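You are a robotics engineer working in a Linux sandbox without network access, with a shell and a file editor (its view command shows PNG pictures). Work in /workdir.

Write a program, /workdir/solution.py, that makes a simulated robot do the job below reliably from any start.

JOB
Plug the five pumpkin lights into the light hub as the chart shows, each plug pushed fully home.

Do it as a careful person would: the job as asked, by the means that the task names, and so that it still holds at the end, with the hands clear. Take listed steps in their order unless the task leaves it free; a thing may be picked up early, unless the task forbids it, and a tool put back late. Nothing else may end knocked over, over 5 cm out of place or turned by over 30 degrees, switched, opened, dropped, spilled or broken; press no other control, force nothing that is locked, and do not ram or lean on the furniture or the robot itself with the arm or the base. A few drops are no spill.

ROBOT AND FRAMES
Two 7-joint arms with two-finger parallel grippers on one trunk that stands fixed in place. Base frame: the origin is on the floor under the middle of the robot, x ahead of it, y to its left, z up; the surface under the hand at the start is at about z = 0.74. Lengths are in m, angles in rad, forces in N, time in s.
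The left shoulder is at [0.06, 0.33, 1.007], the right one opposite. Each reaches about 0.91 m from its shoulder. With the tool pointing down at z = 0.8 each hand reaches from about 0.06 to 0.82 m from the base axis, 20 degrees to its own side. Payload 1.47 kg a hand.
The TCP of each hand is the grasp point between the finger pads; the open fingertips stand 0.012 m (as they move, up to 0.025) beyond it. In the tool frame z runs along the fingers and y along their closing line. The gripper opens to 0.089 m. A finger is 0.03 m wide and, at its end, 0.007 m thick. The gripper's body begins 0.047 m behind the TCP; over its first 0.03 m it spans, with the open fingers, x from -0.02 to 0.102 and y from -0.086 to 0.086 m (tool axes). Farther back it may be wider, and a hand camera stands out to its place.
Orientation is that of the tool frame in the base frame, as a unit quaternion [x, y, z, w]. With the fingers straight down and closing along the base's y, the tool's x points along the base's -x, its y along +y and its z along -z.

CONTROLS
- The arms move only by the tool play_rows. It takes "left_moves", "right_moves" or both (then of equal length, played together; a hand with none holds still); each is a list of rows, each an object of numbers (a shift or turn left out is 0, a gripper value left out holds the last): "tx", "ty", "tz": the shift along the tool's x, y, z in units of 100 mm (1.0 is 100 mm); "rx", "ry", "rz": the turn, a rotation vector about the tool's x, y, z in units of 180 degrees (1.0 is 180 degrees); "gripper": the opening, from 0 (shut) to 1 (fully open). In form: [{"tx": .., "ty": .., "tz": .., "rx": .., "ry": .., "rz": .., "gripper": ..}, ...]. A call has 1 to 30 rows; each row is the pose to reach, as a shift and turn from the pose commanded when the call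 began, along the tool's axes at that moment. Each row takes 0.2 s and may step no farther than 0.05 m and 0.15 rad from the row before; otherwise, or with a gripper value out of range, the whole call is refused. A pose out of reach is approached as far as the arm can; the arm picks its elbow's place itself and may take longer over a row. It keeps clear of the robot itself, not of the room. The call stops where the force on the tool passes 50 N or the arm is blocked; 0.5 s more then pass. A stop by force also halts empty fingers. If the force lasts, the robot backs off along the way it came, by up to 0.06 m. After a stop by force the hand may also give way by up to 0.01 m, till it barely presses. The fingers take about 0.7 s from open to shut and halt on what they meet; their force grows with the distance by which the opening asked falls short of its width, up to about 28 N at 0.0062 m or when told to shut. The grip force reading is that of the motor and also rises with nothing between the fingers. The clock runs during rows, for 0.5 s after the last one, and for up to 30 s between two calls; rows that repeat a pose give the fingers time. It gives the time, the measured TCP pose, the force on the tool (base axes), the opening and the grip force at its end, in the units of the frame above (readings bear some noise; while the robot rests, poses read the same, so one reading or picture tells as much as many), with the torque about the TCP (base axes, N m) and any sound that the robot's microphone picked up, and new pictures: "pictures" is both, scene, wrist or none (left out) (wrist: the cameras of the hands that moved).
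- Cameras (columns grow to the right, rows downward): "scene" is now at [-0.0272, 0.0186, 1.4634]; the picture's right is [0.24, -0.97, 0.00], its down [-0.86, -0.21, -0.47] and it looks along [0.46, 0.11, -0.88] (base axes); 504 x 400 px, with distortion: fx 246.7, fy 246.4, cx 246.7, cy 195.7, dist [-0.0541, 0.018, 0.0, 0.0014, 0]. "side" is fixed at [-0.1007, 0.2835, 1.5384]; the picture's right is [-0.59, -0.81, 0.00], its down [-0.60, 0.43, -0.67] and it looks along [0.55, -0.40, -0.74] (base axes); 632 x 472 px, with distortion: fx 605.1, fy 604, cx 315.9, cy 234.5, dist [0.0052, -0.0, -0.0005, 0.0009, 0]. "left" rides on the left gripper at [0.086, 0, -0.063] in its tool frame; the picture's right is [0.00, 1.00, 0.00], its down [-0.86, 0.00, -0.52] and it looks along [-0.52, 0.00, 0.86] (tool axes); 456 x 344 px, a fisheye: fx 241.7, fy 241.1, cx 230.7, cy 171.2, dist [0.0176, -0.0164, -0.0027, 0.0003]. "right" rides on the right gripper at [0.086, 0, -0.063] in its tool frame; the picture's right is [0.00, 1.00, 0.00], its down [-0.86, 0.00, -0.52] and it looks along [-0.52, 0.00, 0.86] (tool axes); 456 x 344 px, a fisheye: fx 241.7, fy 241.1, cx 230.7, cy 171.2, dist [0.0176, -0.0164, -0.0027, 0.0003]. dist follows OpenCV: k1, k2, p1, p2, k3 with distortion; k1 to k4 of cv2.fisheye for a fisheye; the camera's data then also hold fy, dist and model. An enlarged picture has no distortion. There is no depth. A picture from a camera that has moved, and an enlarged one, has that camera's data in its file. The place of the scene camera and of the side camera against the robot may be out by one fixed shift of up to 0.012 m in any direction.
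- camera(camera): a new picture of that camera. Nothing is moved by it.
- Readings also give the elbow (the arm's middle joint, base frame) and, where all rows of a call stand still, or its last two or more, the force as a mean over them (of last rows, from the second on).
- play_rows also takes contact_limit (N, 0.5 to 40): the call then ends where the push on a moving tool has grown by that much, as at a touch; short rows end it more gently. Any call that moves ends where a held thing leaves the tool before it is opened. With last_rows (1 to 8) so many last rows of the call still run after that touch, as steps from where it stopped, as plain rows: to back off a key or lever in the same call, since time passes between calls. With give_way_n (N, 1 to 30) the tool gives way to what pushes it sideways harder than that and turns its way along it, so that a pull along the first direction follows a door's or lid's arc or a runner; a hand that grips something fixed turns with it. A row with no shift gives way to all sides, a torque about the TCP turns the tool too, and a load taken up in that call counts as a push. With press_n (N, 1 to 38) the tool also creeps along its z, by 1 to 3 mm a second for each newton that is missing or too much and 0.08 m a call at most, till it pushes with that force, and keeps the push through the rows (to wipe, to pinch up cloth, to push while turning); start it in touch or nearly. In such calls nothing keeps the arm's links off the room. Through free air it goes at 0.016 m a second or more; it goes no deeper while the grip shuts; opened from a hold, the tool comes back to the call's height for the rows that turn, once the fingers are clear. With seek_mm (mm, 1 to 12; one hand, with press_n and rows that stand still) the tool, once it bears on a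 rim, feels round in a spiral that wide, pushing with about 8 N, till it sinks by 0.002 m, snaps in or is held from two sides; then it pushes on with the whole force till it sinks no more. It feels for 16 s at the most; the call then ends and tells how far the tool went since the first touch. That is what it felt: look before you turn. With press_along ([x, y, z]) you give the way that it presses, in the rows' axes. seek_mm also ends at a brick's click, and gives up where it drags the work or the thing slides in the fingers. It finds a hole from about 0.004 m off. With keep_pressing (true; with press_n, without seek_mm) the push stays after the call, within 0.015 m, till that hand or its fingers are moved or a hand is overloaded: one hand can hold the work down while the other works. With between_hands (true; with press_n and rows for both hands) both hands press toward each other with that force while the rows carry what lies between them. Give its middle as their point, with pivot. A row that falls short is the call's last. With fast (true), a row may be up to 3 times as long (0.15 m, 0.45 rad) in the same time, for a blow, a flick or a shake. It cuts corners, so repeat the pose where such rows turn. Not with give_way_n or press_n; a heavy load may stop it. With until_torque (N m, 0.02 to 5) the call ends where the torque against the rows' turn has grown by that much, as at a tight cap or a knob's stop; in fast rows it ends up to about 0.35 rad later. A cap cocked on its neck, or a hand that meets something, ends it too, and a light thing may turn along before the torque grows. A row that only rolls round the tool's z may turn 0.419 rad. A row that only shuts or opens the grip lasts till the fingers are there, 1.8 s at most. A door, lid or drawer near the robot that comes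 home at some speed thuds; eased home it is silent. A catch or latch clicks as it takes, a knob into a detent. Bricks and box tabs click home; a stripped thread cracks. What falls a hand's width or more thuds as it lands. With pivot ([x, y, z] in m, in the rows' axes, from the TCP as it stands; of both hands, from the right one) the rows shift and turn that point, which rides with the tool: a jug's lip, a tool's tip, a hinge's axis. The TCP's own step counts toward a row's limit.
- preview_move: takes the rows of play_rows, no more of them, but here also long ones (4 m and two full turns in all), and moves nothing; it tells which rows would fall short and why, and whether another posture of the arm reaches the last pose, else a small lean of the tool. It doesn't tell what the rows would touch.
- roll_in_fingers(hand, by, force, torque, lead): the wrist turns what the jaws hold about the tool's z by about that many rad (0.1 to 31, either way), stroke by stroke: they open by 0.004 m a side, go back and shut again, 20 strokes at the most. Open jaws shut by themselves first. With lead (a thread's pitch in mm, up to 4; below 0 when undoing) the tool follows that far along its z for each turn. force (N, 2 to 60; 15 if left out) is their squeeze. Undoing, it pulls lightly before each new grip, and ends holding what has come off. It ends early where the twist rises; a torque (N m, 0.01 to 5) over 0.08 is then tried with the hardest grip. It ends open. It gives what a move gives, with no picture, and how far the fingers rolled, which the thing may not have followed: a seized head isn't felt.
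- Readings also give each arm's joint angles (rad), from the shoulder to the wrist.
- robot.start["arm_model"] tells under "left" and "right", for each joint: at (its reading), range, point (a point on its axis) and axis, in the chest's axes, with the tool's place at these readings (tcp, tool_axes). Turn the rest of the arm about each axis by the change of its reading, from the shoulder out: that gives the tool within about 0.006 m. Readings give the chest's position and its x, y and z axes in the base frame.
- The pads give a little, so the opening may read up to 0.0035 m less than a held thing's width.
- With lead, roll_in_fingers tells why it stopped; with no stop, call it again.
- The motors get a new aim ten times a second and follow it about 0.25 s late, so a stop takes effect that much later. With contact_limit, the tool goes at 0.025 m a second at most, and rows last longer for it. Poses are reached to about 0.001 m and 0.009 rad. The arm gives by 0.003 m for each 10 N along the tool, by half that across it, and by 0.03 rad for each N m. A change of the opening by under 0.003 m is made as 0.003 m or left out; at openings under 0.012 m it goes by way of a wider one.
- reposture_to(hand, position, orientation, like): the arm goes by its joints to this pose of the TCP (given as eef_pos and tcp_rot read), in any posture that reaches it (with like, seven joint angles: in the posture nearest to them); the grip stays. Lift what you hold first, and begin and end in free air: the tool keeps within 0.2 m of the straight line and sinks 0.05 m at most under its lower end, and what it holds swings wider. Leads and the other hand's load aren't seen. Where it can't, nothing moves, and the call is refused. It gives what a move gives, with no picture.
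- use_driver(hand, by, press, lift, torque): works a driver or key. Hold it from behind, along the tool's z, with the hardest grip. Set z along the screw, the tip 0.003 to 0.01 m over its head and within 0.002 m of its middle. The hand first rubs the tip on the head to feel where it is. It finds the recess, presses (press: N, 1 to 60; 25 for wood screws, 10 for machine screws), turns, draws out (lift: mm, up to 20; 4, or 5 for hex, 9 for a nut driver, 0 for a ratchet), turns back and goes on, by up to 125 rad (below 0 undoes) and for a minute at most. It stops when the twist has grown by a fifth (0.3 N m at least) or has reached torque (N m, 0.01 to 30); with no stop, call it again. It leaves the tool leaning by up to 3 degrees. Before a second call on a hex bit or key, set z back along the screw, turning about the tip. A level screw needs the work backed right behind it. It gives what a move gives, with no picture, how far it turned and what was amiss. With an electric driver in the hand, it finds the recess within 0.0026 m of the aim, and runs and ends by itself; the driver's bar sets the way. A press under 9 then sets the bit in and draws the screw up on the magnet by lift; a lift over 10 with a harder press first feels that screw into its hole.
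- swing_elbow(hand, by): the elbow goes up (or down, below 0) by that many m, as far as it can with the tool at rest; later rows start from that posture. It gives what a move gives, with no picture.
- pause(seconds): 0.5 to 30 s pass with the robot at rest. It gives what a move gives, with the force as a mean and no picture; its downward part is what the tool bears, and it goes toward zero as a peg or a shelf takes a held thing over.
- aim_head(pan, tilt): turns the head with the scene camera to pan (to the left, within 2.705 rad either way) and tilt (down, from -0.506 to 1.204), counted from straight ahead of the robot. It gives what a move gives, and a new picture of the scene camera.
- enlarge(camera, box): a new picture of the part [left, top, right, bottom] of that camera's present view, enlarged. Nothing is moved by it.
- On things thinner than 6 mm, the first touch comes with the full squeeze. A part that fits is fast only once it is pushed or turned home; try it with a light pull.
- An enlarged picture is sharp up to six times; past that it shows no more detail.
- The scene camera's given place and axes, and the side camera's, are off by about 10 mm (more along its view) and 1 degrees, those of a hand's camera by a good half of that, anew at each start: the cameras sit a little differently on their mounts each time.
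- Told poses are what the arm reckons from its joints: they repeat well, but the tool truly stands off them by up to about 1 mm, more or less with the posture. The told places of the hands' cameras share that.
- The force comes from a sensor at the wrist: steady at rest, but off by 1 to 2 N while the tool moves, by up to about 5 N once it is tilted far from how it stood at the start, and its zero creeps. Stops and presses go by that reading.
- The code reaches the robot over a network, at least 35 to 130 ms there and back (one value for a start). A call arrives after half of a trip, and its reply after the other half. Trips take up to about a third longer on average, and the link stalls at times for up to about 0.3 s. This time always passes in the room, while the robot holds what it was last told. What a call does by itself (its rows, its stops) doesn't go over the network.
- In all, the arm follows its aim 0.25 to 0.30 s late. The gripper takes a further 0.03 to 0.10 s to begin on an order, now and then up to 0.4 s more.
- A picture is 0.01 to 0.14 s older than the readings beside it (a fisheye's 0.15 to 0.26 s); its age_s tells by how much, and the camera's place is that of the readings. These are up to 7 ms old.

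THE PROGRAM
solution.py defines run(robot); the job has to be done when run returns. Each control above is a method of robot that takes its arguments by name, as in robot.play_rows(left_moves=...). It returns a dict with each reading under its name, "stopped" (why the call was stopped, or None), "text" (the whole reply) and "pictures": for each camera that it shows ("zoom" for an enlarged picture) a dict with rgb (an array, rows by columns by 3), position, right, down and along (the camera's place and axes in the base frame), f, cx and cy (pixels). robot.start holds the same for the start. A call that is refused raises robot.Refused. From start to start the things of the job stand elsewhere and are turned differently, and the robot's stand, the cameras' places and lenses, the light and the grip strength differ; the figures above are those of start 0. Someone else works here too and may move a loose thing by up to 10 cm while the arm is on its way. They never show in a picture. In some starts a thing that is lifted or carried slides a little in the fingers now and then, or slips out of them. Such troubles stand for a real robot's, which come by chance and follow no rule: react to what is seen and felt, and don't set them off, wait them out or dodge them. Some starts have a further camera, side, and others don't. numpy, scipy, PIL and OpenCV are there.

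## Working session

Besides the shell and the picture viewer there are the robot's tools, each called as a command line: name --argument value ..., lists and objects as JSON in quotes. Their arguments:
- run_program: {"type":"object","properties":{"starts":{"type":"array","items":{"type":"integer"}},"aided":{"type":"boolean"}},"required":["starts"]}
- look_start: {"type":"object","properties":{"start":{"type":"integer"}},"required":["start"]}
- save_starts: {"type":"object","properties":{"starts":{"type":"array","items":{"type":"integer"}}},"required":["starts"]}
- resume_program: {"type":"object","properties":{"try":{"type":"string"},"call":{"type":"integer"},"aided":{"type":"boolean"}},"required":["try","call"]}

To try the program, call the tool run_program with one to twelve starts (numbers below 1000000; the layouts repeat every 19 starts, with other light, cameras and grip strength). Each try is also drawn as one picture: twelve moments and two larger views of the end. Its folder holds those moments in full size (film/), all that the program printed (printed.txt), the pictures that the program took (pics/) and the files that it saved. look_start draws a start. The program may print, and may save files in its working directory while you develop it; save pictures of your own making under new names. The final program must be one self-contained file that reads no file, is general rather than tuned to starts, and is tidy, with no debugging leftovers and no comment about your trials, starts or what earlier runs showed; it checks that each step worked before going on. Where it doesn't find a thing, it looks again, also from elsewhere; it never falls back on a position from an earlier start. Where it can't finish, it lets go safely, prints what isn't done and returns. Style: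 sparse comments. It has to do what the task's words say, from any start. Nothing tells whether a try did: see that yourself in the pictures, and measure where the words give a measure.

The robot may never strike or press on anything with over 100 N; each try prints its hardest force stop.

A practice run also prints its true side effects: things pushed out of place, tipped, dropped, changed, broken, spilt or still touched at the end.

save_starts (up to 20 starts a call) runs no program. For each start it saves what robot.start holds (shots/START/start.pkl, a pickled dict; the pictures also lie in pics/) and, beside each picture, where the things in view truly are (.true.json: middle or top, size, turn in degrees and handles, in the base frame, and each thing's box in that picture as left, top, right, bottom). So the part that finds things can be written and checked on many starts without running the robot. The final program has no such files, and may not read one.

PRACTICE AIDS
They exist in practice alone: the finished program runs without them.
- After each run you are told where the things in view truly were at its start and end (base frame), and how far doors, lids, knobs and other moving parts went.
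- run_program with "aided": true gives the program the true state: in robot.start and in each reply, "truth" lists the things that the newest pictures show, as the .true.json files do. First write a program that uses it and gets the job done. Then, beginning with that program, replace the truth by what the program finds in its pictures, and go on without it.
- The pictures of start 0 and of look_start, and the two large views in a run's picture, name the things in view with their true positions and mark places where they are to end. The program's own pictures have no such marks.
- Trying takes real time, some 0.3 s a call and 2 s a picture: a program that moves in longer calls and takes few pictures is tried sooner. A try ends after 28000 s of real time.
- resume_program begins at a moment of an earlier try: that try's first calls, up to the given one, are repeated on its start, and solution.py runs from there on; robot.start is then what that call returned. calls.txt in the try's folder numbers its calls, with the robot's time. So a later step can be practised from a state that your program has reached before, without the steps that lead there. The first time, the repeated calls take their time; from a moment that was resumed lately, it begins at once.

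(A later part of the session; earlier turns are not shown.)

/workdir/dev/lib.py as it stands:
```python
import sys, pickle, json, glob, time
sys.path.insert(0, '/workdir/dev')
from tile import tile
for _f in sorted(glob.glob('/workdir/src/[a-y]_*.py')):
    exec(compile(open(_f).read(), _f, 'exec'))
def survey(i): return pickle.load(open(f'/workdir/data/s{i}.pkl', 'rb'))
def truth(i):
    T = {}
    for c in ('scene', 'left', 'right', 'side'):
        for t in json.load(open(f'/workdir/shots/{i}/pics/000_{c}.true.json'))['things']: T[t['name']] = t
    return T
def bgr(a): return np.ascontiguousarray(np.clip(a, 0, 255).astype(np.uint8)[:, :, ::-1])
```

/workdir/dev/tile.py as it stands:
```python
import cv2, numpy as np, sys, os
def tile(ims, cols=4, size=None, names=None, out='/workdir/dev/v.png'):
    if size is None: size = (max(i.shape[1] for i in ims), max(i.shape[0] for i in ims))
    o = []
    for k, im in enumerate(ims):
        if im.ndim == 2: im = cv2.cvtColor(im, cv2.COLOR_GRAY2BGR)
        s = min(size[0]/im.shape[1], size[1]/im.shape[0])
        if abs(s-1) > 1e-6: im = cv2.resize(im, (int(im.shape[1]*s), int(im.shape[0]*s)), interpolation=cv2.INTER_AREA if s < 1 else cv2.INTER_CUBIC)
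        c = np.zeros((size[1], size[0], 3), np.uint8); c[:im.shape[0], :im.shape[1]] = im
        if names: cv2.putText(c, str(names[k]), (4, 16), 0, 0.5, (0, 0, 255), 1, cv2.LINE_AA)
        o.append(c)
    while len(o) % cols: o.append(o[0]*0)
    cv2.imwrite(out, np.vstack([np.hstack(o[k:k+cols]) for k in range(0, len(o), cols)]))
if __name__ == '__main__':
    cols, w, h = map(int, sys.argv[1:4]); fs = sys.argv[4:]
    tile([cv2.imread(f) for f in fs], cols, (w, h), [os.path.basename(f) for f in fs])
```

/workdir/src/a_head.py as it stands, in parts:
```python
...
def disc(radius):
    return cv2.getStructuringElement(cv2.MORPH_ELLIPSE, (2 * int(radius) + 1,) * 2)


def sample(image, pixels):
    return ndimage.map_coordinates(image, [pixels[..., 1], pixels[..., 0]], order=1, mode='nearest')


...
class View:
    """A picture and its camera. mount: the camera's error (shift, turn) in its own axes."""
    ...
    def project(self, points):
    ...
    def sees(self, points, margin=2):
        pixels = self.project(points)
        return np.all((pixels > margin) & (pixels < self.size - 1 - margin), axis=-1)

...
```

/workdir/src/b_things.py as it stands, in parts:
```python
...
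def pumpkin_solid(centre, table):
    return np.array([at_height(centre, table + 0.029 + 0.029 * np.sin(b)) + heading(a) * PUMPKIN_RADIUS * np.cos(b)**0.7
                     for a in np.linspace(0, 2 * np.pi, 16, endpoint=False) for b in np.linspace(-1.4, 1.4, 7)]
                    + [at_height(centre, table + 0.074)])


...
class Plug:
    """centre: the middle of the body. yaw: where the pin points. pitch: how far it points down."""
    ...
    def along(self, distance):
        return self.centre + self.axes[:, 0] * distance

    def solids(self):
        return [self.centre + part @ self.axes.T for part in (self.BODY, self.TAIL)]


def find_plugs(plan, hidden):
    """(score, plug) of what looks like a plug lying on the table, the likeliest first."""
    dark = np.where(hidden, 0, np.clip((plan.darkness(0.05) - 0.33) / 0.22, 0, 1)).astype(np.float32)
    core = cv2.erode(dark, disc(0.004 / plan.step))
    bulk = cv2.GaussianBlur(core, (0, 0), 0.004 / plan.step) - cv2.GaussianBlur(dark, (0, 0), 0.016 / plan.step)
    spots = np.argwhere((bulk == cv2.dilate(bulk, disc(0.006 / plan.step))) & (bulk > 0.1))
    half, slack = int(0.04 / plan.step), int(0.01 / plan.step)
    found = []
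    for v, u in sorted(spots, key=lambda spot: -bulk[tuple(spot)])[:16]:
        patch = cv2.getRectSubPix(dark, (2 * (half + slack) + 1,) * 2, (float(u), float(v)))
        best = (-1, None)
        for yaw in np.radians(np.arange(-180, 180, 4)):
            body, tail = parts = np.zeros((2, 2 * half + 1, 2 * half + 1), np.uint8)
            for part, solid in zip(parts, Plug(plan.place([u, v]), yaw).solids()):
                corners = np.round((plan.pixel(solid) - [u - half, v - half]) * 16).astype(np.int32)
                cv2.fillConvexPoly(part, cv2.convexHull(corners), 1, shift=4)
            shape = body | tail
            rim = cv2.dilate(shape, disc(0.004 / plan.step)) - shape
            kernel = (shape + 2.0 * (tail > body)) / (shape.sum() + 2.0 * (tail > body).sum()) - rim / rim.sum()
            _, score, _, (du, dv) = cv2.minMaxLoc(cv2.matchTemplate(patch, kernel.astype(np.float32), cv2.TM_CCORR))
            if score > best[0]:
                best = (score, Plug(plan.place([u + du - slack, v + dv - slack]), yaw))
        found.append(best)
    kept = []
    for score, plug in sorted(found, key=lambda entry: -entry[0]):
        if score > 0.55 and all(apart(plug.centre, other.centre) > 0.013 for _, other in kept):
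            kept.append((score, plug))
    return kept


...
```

View /workdir/dev/v.png

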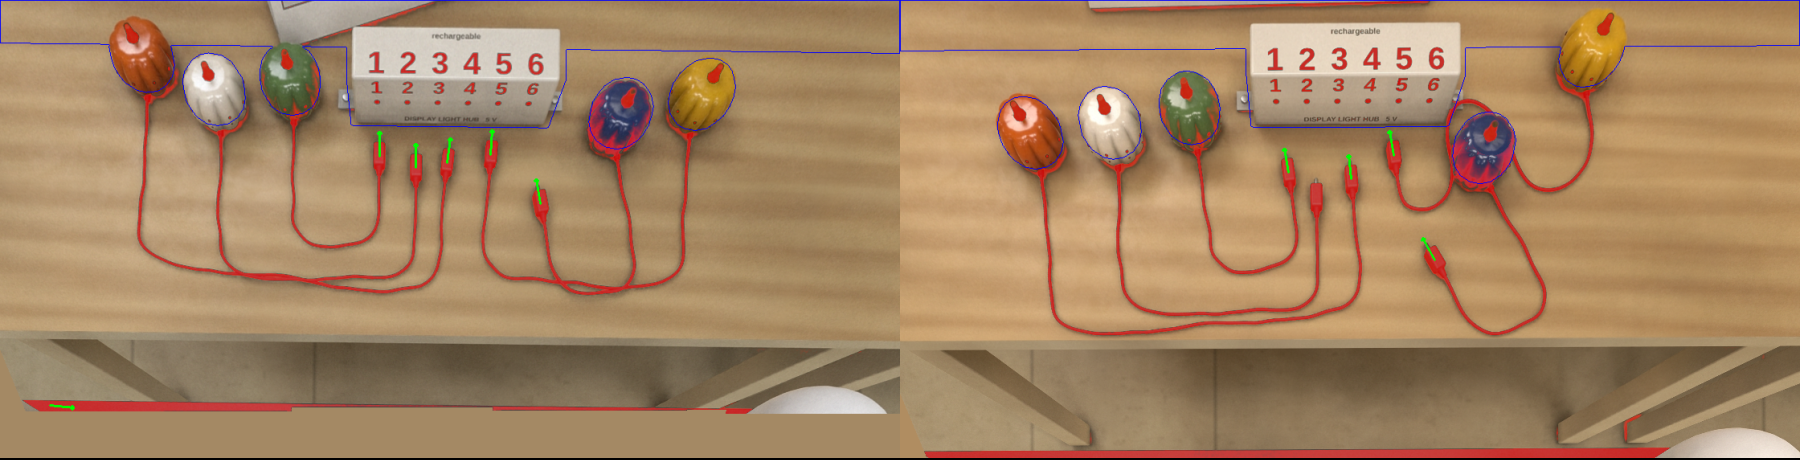

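```bash
cd /workdir; python3 - <<'EOF'
s=open('src/b_things.py').read()
s=s.replace("np.cos(b)**0.7","np.cos(b)**0.55")
s=s.replace("""    core = cv2.erode(dark, disc(0.004 / plan.step))
""","""    core = cv2.erode(dark, disc(0.004 / plan.step))
    core *= cv2.erode(plan.seen.astype(np.uint8), disc(0.026 / plan.step), borderValue=0)
""")
s+='''

def blackness(view, white):
    """0 to 1: how far each pixel looks like black plastic rather than wood, shadowed wood or the hub."""
    red, _, blue = cv2.split(cv2.GaussianBlur((view.rgb / white).astype(np.float32), (0, 0), 1.0))
    warmth = (red - blue) / (red + blue + 0.04)
    return np.clip(np.minimum(1 - warmth / 0.22, (0.62 - red) / 0.3), 0, 1)


def plug_edges(view, plug):
    """Points of the plug's outline in its own frame, and the outward normals in the picture."""
    hulls = []
    for part, solid in zip((Plug.BODY, Plug.TAIL), plug.solids()):
        pixels = view.project(solid).astype(np.float32)
        corners = cv2.convexHull(pixels, returnPoints=False)[:, 0]
        hulls.append((part[corners], pixels[corners]))
    gap = 0.001 * view.scale(plug.centre)
    points, normals = [], []
    for (part, pixels), (_, other) in zip(hulls, hulls[::-1]):
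        part, pixels = np.vstack([part, part[:1]]), np.vstack([pixels, pixels[:1]])
        run = np.r_[0, np.cumsum(np.linalg.norm(np.diff(pixels, axis=0), axis=1))]
        for where in np.arange(0, run[-1], gap):
            k = np.searchsorted(run, where, 'right') - 1
            share = (where - run[k]) / (run[k + 1] - run[k])
            point, pixel = (a[k] + share * (a[k + 1] - a[k]) for a in (part, pixels))
            side = (pixels[k + 1] - pixels[k]) / (run[k + 1] - run[k])
            if (cv2.pointPolygonTest(other, tuple(map(float, pixel)), True) < -0.5 * gap
                    and point[0] > 0.0005 - PLUG_HALF - RELIEF):
                points.append(point)
                normals.append([side[1], -side[0]])
    return np.array(points), np.array(normals)


def fit_plug(views, blacks, make, spread, reaches=(0.004, 0.003, 0.002, 0.001, 0.001)):
    """Fit make(x) to the outlines seen; spread: how far each x may stray. Gives (x, share of outline found)."""
    x, share = np.zeros(len(spread)), 0.0
    for reach in reaches:
        plug, marks, total = make(x), [], 0
        for view, black in zip(views, blacks):
            points, normals = plug_edges(view, plug)
            scale = view.scale(plug.centre)
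            steps = np.arange(-reach * scale - 2, reach * scale + 2.1, 0.5)
            pixels = view.project(plug.centre + points @ plug.axes.T)
            profile = sample(black, pixels[:, None] + normals[:, None] * steps[:, None])
            fall = profile[:, :-8] - profile[:, 8:]
            weight = np.clip(fall - 0.7 * fall.max(1, keepdims=True), 0, None) + 1e-9
            offset = weight @ steps[4:-4] / weight.sum(1)
            good = (fall.max(1) > 0.25) & view.sees(plug.centre + points @ plug.axes.T, 6)
            marks.append((view, points[good], normals[good], (pixels + normals * offset[:, None])[good], scale))
            total += len(points)

        def misses(trial):
            moved = make(trial)
            return np.concatenate([((view.project(moved.centre + points @ moved.axes.T) - target) * normals).sum(1)
                                   / scale / 0.0003 for view, points, normals, target, scale in marks])

        x = least_squares(lambda trial: np.r_[misses(trial), trial / spread], x, x_scale=spread,
                          loss='cauchy', f_scale=reach / 0.001).x
        share = float((np.abs(misses(x)) < 2).sum() / total)
    return x, share
'''
open('src/b_things.py','w').write(s)
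EOF
cat >> dev/lib.py <<'EOF'
def draw_plug(view, plug, im=None, col=(0,255,0)):
    im = bgr(view.rgb) if im is None else im
    for so in plug.solids():
        cv2.polylines(im, [cv2.convexHull(np.round(view.project(so)*16).astype(np.int32))], True, col, 1, cv2.LINE_AA, 4)
    u = view.project(plug.along(PLUG_HALF+PIN)); cv2.circle(im, tuple(np.round(u).astype(int).tolist()), 2, (0,0,255), -1)
    return im
EOF
cat > dev/t4.py <<'EOF'
from lib import *
mount=np.r_[np.array([6.66,1.0,-5.4])/1000,np.radians([-0.56,0.03,0.21])]
L=lambda f: View(pickle.load(open(f,'rb'))['pictures']['zoom'],mount)
V=[L('runs/002_start0/c.pkl'),L('runs/002_start0/f.pkl'),L('runs/004_start0/a.pkl'),L('runs/003_start0/v4z.pkl')]
white=np.array([215,200,180.])
B=[blackness(v,white) for v in V]
make=lambda x: Plug(np.array([0.455,0.026,0.7475])+x[:3],x[3],x[4],x[5])
ims=[]
for v,b in zip(V,B):
    x,sh=fit_plug([v],[b],make,np.array([0.01,0.01,0.003,0.2,0.01,0.01])); print(np.round(x[:3]*1000,2),np.degrees(x[3:]).round(1),round(sh,2))
    ims.append(draw_plug(v,make(x)))
t=time.time();x,sh=fit_plug(V,B,make,np.array([0.01,0.01,0.003,0.2,0.1,0.1])); print(np.round(x[:3]*1000,2),np.degrees(x[3:]).round(1),round(sh,2),time.time()-t)
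tile(ims[:3]+[(b*255).astype(np.uint8) for b in B[:3]],3,(456,456))
EOF
python3 dev/t4.py; python3 dev/t2.py 14 15 16 17 18
```

```text
[ 10.34   1.89 -12.29] [-0.6 -0.1 -0. ] 0.88
[ 5.01  1.66 -0.48] [-0.9  1.5  0.2] 0.65
[10.82  1.52 -9.47] [-0.3 -0.2  0.1] 0.83
[  7.75   1.9  -19.7 ] [-0.6 -0.2 -0.2] 0.99
[ 6.34  1.46 -4.93] [ -1.8 -36.7  -4.7] 0.61 0.1426103115081787
14 sc [0.86, 0.85, 0.85, 0.84, 0.83] perr 0.0014 yaw [-2, -3, -1, 0, 0] pump 5 0.007
    [(104, True), (141, False), (164, False)] or 84 0.677 wh 83 0.496 gr 83 0.312 bl 80 0.329 ye 86 0.527
15 sc [0.88, 0.88, 0.88, 0.88, 0.82] perr 0.0016 yaw [0, 0, -1, -1, -2] pump 5 0.007
    [(183, True), (217, False), (251, False)] or 86 0.687 wh 85 0.504 gr 82 0.317 bl 79 0.334 ye 286 0.422
16 sc [0.86, 0.86, 0.85, 0.85, 0.85] perr 0.0017 yaw [-3, -2, -3, -1, 0] pump 5 0.009
    [(104, True), (167, False), (213, False)] or 87 0.679 wh 82 0.498 gr 79 0.312 bl 80 0.326 ye 85 0.521
17 sc [0.85, 0.85, 0.84, 0.84, 0.83] perr 0.0034 yaw [1, -2, -3, 0, 1] pump 5 0.007
    [(117, True), (188, False)] or 82 0.665 wh 82 0.487 gr 88 0.303 bl 82 0.321 ye 89 0.514
18 sc [0.87, 0.85, 0.85, 0.85, 0.7] perr 0.0019 yaw [-4, -1, -2, -2, 1] pump 5 0.014
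    [(98, True), (161, False)] or 80 0.683 wh 51 0.504 gr 81 0.314 bl 82 0.333 ye 85 0.528
```

View /workdir/dev/v.png

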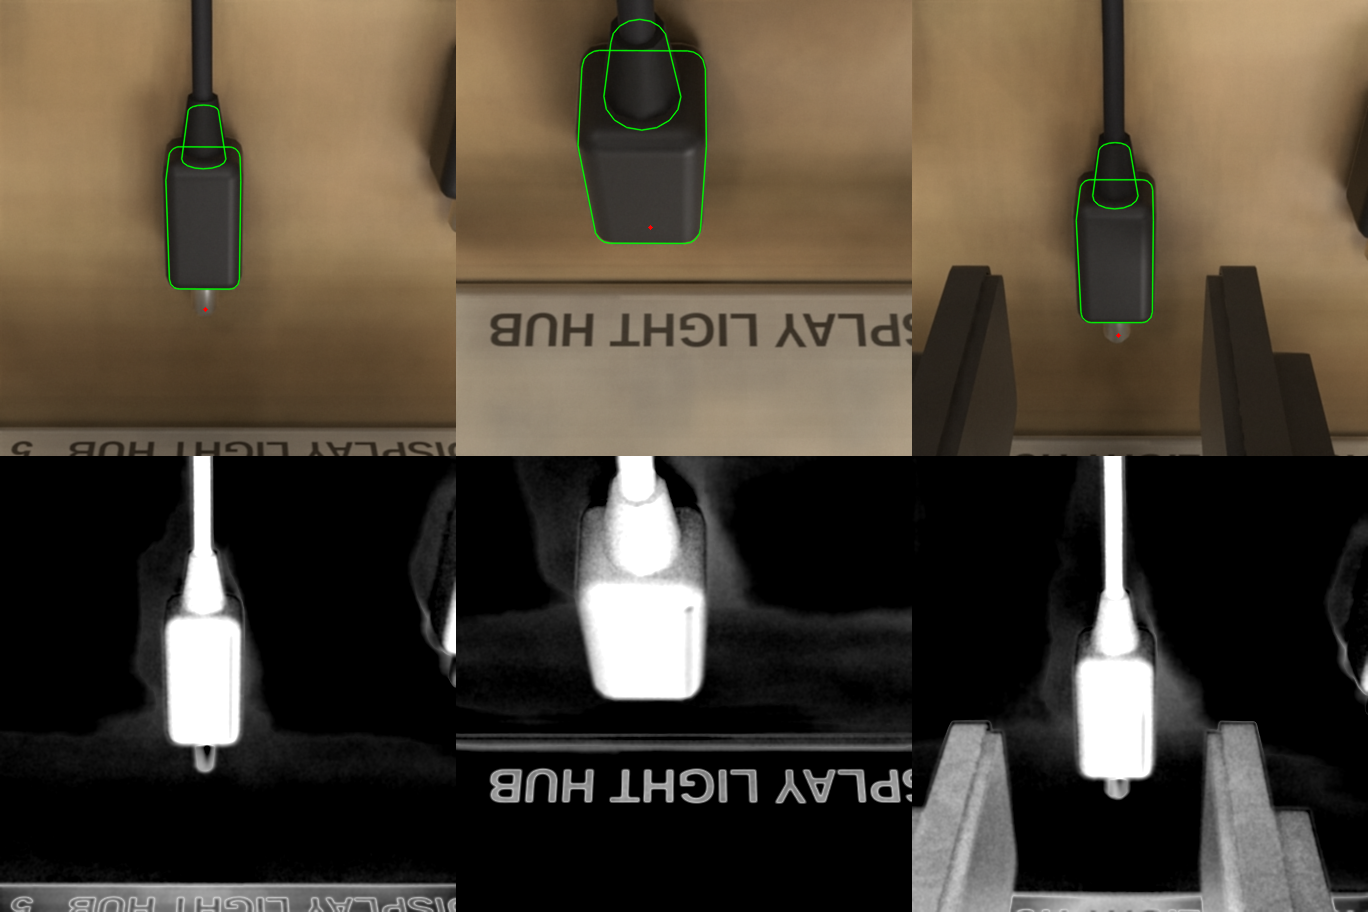

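```bash
cd /workdir; ls; ls src dev runs; cat src/a_head.py
```

```text
data
dev
pics
runs
shots
solution.py
src
start0
dev:
ba0.py
base.py
lib.py
m_right_0.png
m_right_12.png
m_scene_0.png
m_scene_12.png
m_side_0.png
m_side_18.png
m_side_9.png
mos.py
t1.py
t2.py
t3.py
t4.py
tile.py
v.png
v1.png
v2.png

runs:
002_start0
003_start0
004_start0
005_start9
006_start0
006_start1
006_start2
006_start3
006_start4
006_start5
006_start6
006_start7
006_start8
007_start10
007_start11
007_start12
007_start13
007_start14
007_start15
007_start16
007_start17
007_start18
008_start10
008_start15

src:
a_head.py
b_things.py
"""Plug the five pumpkin lights into the light hub as the chart shows."""
import itertools

import cv2
import numpy as np
from scipy import ndimage
from scipy.optimize import least_squares
from scipy.sparse import csr_matrix
from scipy.sparse.csgraph import dijkstra
from scipy.spatial import cKDTree
from scipy.spatial.transform import Rotation

# Sizes of the parts, in metres.
TABLE = 0.74
PORT_HEIGHT, PORT_PITCH = 0.038, 0.036
HUB_HALF, HUB_DEPTH, HUB_HEIGHT = 0.122, 0.06, 0.075
PLUG_HALF, PLUG_SIDE, PIN, RELIEF = 0.014, 0.0075, 0.0095, 0.0105
PUMPKIN_RADIUS = 0.0345
LEAD_LENGTH = {'orange': 0.675, 'white': 0.497, 'green': 0.312, 'blue': 0.331, 'yellow': 0.524}
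COLOURS = tuple(LEAD_LENGTH)
UP = np.array([0.0, 0.0, 1.0])


class Trouble(Exception):
    """A step did not work."""


def heading(yaw):
    return np.array([np.cos(yaw), np.sin(yaw), 0.0])


def leftward(yaw):
    return np.array([-np.sin(yaw), np.cos(yaw), 0.0])


def wrap(angle):
    return (angle + np.pi) % (2 * np.pi) - np.pi


def at_height(point, z):
    return np.array([point[0], point[1], z])


def apart(a, b):
    return float(np.hypot(a[0] - b[0], a[1] - b[1]))


def disc(radius):
    return cv2.getStructuringElement(cv2.MORPH_ELLIPSE, (2 * int(radius) + 1,) * 2)


def sample(image, pixels):
    return ndimage.map_coordinates(image, [pixels[..., 1], pixels[..., 0]], order=1, mode='nearest')


# ---------------------------------------------------------------- pictures

class View:
    """A picture and its camera. mount: the camera's error (shift, turn) in its own axes."""

    def __init__(self, picture, mount=np.zeros(6)):
        self.picture = picture
        self.rgb = picture['rgb']
        self.size = np.array(self.rgb.shape[1::-1])
        self.focal = np.array([picture['f'], picture.get('fy', picture['f'])])
        self.middle = np.array([picture['cx'], picture['cy']])
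        told = np.array([picture['right'], picture['down'], picture['along']], float)
        self.origin = np.array(picture['position'], float) + mount[:3] @ told
        self.axes = Rotation.from_rotvec(mount[3:]).as_matrix().T @ told

    def project(self, points):
        local = (np.asarray(points, float) - self.origin) @ self.axes.T
        flat, depth = local[..., :2], local[..., 2:]
        k = self.picture.get('dist')
        if self.picture.get('model') == 'fisheye':
            r = np.linalg.norm(flat, axis=-1, keepdims=True) + 1e-12
            t = np.arctan2(r, depth)
            flat = flat / r * t * (1 + k[0] * t**2 + k[1] * t**4 + k[2] * t**6 + k[3] * t**8)
        else:
            flat = flat / np.maximum(depth, 1e-3)
            if k is not None:
                r2 = (flat**2).sum(-1, keepdims=True)
                flat = flat * (1 + k[0] * r2 + k[1] * r2**2)
        return flat * self.focal + self.middle

    def on_level(self, pixels, z):
        """Where the rays of an enlarged picture meet the height z."""
        flat = (np.reshape(pixels, (-1, 2)) - self.middle) / self.focal
        rays = np.c_[flat, np.ones(len(flat))] @ self.axes
        return self.origin + rays * ((z - self.origin[2]) / np.minimum(rays[:, 2:], -1e-3))

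    def sees(self, points, margin=2):
        pixels = self.project(points)
        return np.all((pixels > margin) & (pixels < self.size - 1 - margin), axis=-1)

    def scale(self, point):
        """Pixels per metre at that point."""
        return self.focal[0] / max((point - self.origin) @ self.axes[2], 0.02)

    def grey(self, blur=0.7):
        return cv2.GaussianBlur(self.rgb.astype(np.float32).mean(2), (0, 0), blur)


class Plan:
    """Views laid flat on the height z and joined; +x is up, +y to the left."""

    def __init__(self, views, z, low, high, step=0.001):
        self.z, self.step, self.high = z, step, np.array(high[:2], float)
        self.eye = np.mean([view.origin for view in views], axis=0)
        rows, columns = np.ceil((self.high - low[:2]) / step).astype(int)
        self.shape = (rows, columns)
        self.points = self.place(np.stack(np.meshgrid(np.arange(columns), np.arange(rows)), -1))
        total, weight = np.zeros((rows, columns, 3), np.float32), np.zeros(self.shape, np.float32)
        for view in views:
            pixels = view.project(self.points).astype(np.float32)
            share = np.clip(np.minimum(pixels, view.size - 1 - pixels).min(-1), 0, 30).astype(np.float32)
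            shrink = view.scale(self.points[rows // 2, columns // 2]) * step
            source = cv2.GaussianBlur(view.rgb, (0, 0), 0.35 * shrink) if shrink > 1.6 else view.rgb
            total += cv2.remap(source, pixels, None, cv2.INTER_LINEAR) * share[..., None]
            weight += share
        self.seen = weight > 0
        self.rgb = total / np.maximum(weight, 1e-6)[..., None]
        if self.seen.any():
            self.rgb[~self.seen] = np.median(self.rgb[self.seen], axis=0)

    def place(self, pixels):
        flat = self.high - np.asarray(pixels, float)[..., ::-1] * self.step
        return np.concatenate([flat, np.full(flat.shape[:-1] + (1,), self.z)], -1)

    def pixel(self, points):
        """Where points at any height show."""
        ray = np.asarray(points, float) - self.eye
        flat = self.eye[:2] + ray[..., :2] * (self.z - self.eye[2]) / ray[..., 2:]
        return ((self.high - flat) / self.step)[..., ::-1]

    def outline(self, solids, grow=0.0):
        """Mask of the convex solids, each given by points."""
        mask = np.zeros(self.shape, np.uint8)
        for solid in solids:
            hull = cv2.convexHull(np.round(self.pixel(solid) * 16).astype(np.int32))
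            cv2.fillConvexPoly(mask, hull, 1, shift=4)
        return cv2.dilate(mask, disc(grow / self.step)) > 0

    def darkness(self, width):
        """0 to 1: how much darker than their surroundings things narrower than width are."""
        bright = cv2.GaussianBlur(self.rgb.max(2), (0, 0), 0.6)
        around = cv2.morphologyEx(bright, cv2.MORPH_CLOSE, disc(width / 2 / self.step))
        return 1 - bright / np.maximum(around, 1)


def colour_masks(rgb, white):
    balanced = (rgb / white).astype(np.float32)
    hue, saturation, value = cv2.split(cv2.cvtColor(balanced, cv2.COLOR_RGB2HSV))
    return {'orange': ((hue < 27) | (hue > 345)) & (saturation > 0.6) & (value > 0.25),
            'yellow': (hue > 35) & (hue < 62) & (saturation > 0.65) & (value > 0.3),
            'green': (hue > 70) & (hue < 170) & (saturation > 0.17) & (value > 0.2),
            'blue': (hue > 200) & (hue < 260) & (saturation > 0.35) & (value > 0.17),
            'white': (saturation < 0.2) & (value > 0.42)}


# ---------------------------------------------------------------- hub and chart

class Hub:
    """centre: between ports 3 and 4, on the front face. yaw: the way that a plug goes in."""

    def __init__(self, centre, yaw):
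        self.centre, self.yaw = np.array(centre, float), float(yaw)
        self.inward, self.left = heading(yaw), leftward(yaw)
        self.ports = self.centre + np.outer((2.5 - np.arange(6)) * PORT_PITCH, self.left)
        self.table = self.centre[2] - PORT_HEIGHT

    def point(self, inward, left, height):
        return at_height(self.centre + inward * self.inward + left * self.left, self.table + height)

    def local(self, points):
        return (np.asarray(points) - self.centre) @ np.array([self.inward, self.left]).T

    def solid(self):
        return np.array([self.point(x, y, z) for x in (0, HUB_DEPTH) for y in (-HUB_HALF, HUB_HALF)
                         for z in (0, HUB_HEIGHT)])

    def white(self, views):
        """The colour of the hub's top in these views."""
        top = np.array([self.point(x, y, HUB_HEIGHT) for x in np.linspace(0.02, 0.045, 5)
                        for y in np.linspace(-0.1, 0.1, 30)])
        found = [view.rgb[v, u] for view in views for u, v in view.project(top[view.sees(top)]).astype(int)]
        return np.percentile(found, 60, axis=0)


def port_dots(view, z):
    """Pixels of the dark round dots that have a port's size, were they at the height z."""
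    scale = view.scale(view.on_level(view.size / 2, z)[0])
    grey = view.grey()
    dark = 1 - grey / np.maximum(cv2.morphologyEx(grey, cv2.MORPH_CLOSE, disc(max(4, scale * 0.006))), 1)
    count, labels, stats, _ = cv2.connectedComponentsWithStats((dark > 0.33).astype(np.uint8))
    dots = []
    for label in range(1, count):
        x, y, w, h, area = stats[label]
        if area < 6 or min(x, y) < 3 or x + w > view.size[0] - 3 or y + h > view.size[1] - 3:
            continue
        window = np.s_[y - 3:y + h + 3, x - 3:x + w + 3]
        blob = labels[window] == label
        short, long = 2 * np.sqrt(np.linalg.eigvalsh(np.cov(np.nonzero(blob), bias=True) + np.eye(2) / 12))
        radius = long / view.scale(view.on_level([x + w / 2, y + h / 2], z)[0])
        if 0.0017 < radius < 0.0045 and long < 2.6 * short and area > 0.9 * np.pi * short * long:
            weight = np.clip(dark[window] - 0.12, 0, 0.4) * ndimage.binary_dilation(blob, iterations=2)
            v, u = ndimage.center_of_mass(weight)
            dots.append((u + x - 3, v + y - 3))
    return np.reshape(dots, (-1, 2))


def find_hub(views):
    """The row of six ports, or None."""
    z = TABLE + PORT_HEIGHT
    dots = np.vstack([view.on_level(port_dots(view, z), z) for view in views])
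    if len(dots) < 6:
        return None
    tree, best, least = cKDTree(dots), None, 0.003
    for pair in tree.query_pairs(5.4 * PORT_PITCH):
        first, last = sorted(dots[list(pair)], key=lambda dot: -dot[1])
        span = first - last
        yaw = np.arctan2(-span[0], span[1])
        if np.linalg.norm(span) < 4.6 * PORT_PITCH or abs(yaw) > 0.8:
            continue
        miss = tree.query(np.linspace(first, last, 6))[0].max()
        if miss < least:
            best, least = Hub((first + last) / 2, yaw), miss
    return best


def match_ports(view, hub, tolerance):
    """(port indices, their pixels) for the dots that lie where the hub's ports should."""
    dots = port_dots(view, hub.centre[2])
    if not len(dots):
        return np.zeros(0, int), dots
    gaps, nearest = cKDTree(view.on_level(dots, hub.centre[2])).query(hub.ports)
    return np.nonzero(gaps < tolerance)[0], dots[nearest[gaps < tolerance]]


def adjust(sightings, hub, spread, hub_free):
    """Fit a camera's mounting error, and the hub's place if hub_free, to sightings of the ports."""
    def unpack(x):
        return x[:6], Hub(hub.centre + x[6:9], hub.yaw + x[9]) if hub_free else hub

    def misses(x):
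        mount, fitted = unpack(x)
        seen = [(View(picture, mount).project(fitted.ports[ports]) - pixels).ravel() / 0.4
                for picture, ports, pixels in sightings]
        return np.concatenate(seen + [mount / np.repeat(spread, 3), x[6:] / 0.05])

    fit = least_squares(misses, np.zeros(10), x_scale=1e-3, loss='soft_l1', f_scale=2.0)
    return *unpack(fit.x), 0.4 * float(np.sqrt(np.mean(fit.fun[:-10]**2)))


def read_chart(view, distance):
    """{colour: port index}, by following the line from each of the chart's six dots; or None."""
    grey = view.grey(0.6)
    scale = view.focal[0] / distance
    dark = 1 - grey / np.maximum(cv2.morphologyEx(grey, cv2.MORPH_CLOSE, disc(scale * 0.016)), 1)
    depth = cv2.distanceTransform((dark > 0.4).astype(np.uint8), cv2.DIST_L2, 5)
    tops = (depth == cv2.dilate(depth, disc(scale * 0.008))) & (depth > scale * 0.005)
    peaks = cv2.connectedComponentsWithStats(tops.astype(np.uint8))[3][1:]
    circle = np.array([heading(a)[:2] for a in np.linspace(0, 2 * np.pi, 24, endpoint=False)])
    rings = peaks[:, None] + circle * 1.8 * sample(depth, peaks)[:, None, None]
    dots = peaks[(sample(dark, rings) < 0.3).mean(1) > 0.64]
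    if len(dots) < 6:
        return None
    tree, rows = cKDTree(dots), []
    for first, last in itertools.permutations(dots, 2):
        span = last - first
        pitch = np.linalg.norm(span) / 5
        if span[0] > abs(span[1]) and 0.04 < pitch / scale < 0.09:
            gaps, nearest = tree.query(np.linspace(first, last, 6))
            if gaps.max() < 0.25 * pitch:
                rows.append((gaps.sum() / pitch, dots[nearest], pitch, span))
    for _, row, pitch, span in sorted(rows, key=lambda found: found[0]):
        upward = np.arctan2(-span[0], span[1])
        paper = (row[1:] + row[:-1]) / 2 + heading(upward)[:2] * 0.8 * pitch
        masks = colour_masks(view.rgb, np.median([sample(view.rgb[..., c], paper) for c in range(3)], axis=1))
        ways = np.array([heading(upward + a)[:2] for a in np.linspace(-1.1, 1.1, 111)])
        ports = {}
        for port, dot in enumerate(row):
            line = sample(dark, dot + ways[:, None] * np.linspace(0.25, 0.9, 20)[:, None] * pitch)
            strength = np.percentile(line, 20, axis=1)
            if strength.max() > 0.3:
                beyond = dot + ways[strength.argmax()] * np.linspace(1.0, 2.4, 50)[:, None] * pitch
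                share = {c: sample(masks[c].astype(np.float32), beyond).mean() for c in COLOURS if c != 'white'}
                colour = max(share, key=share.get)
                ports.setdefault(colour if share[colour] > 0.15 else 'white', []).append(port)
        if len(ports) == len(COLOURS) and all(len(found) == 1 for found in ports.values()):
            return {colour: found[0] for colour, found in ports.items()}
    return None
```

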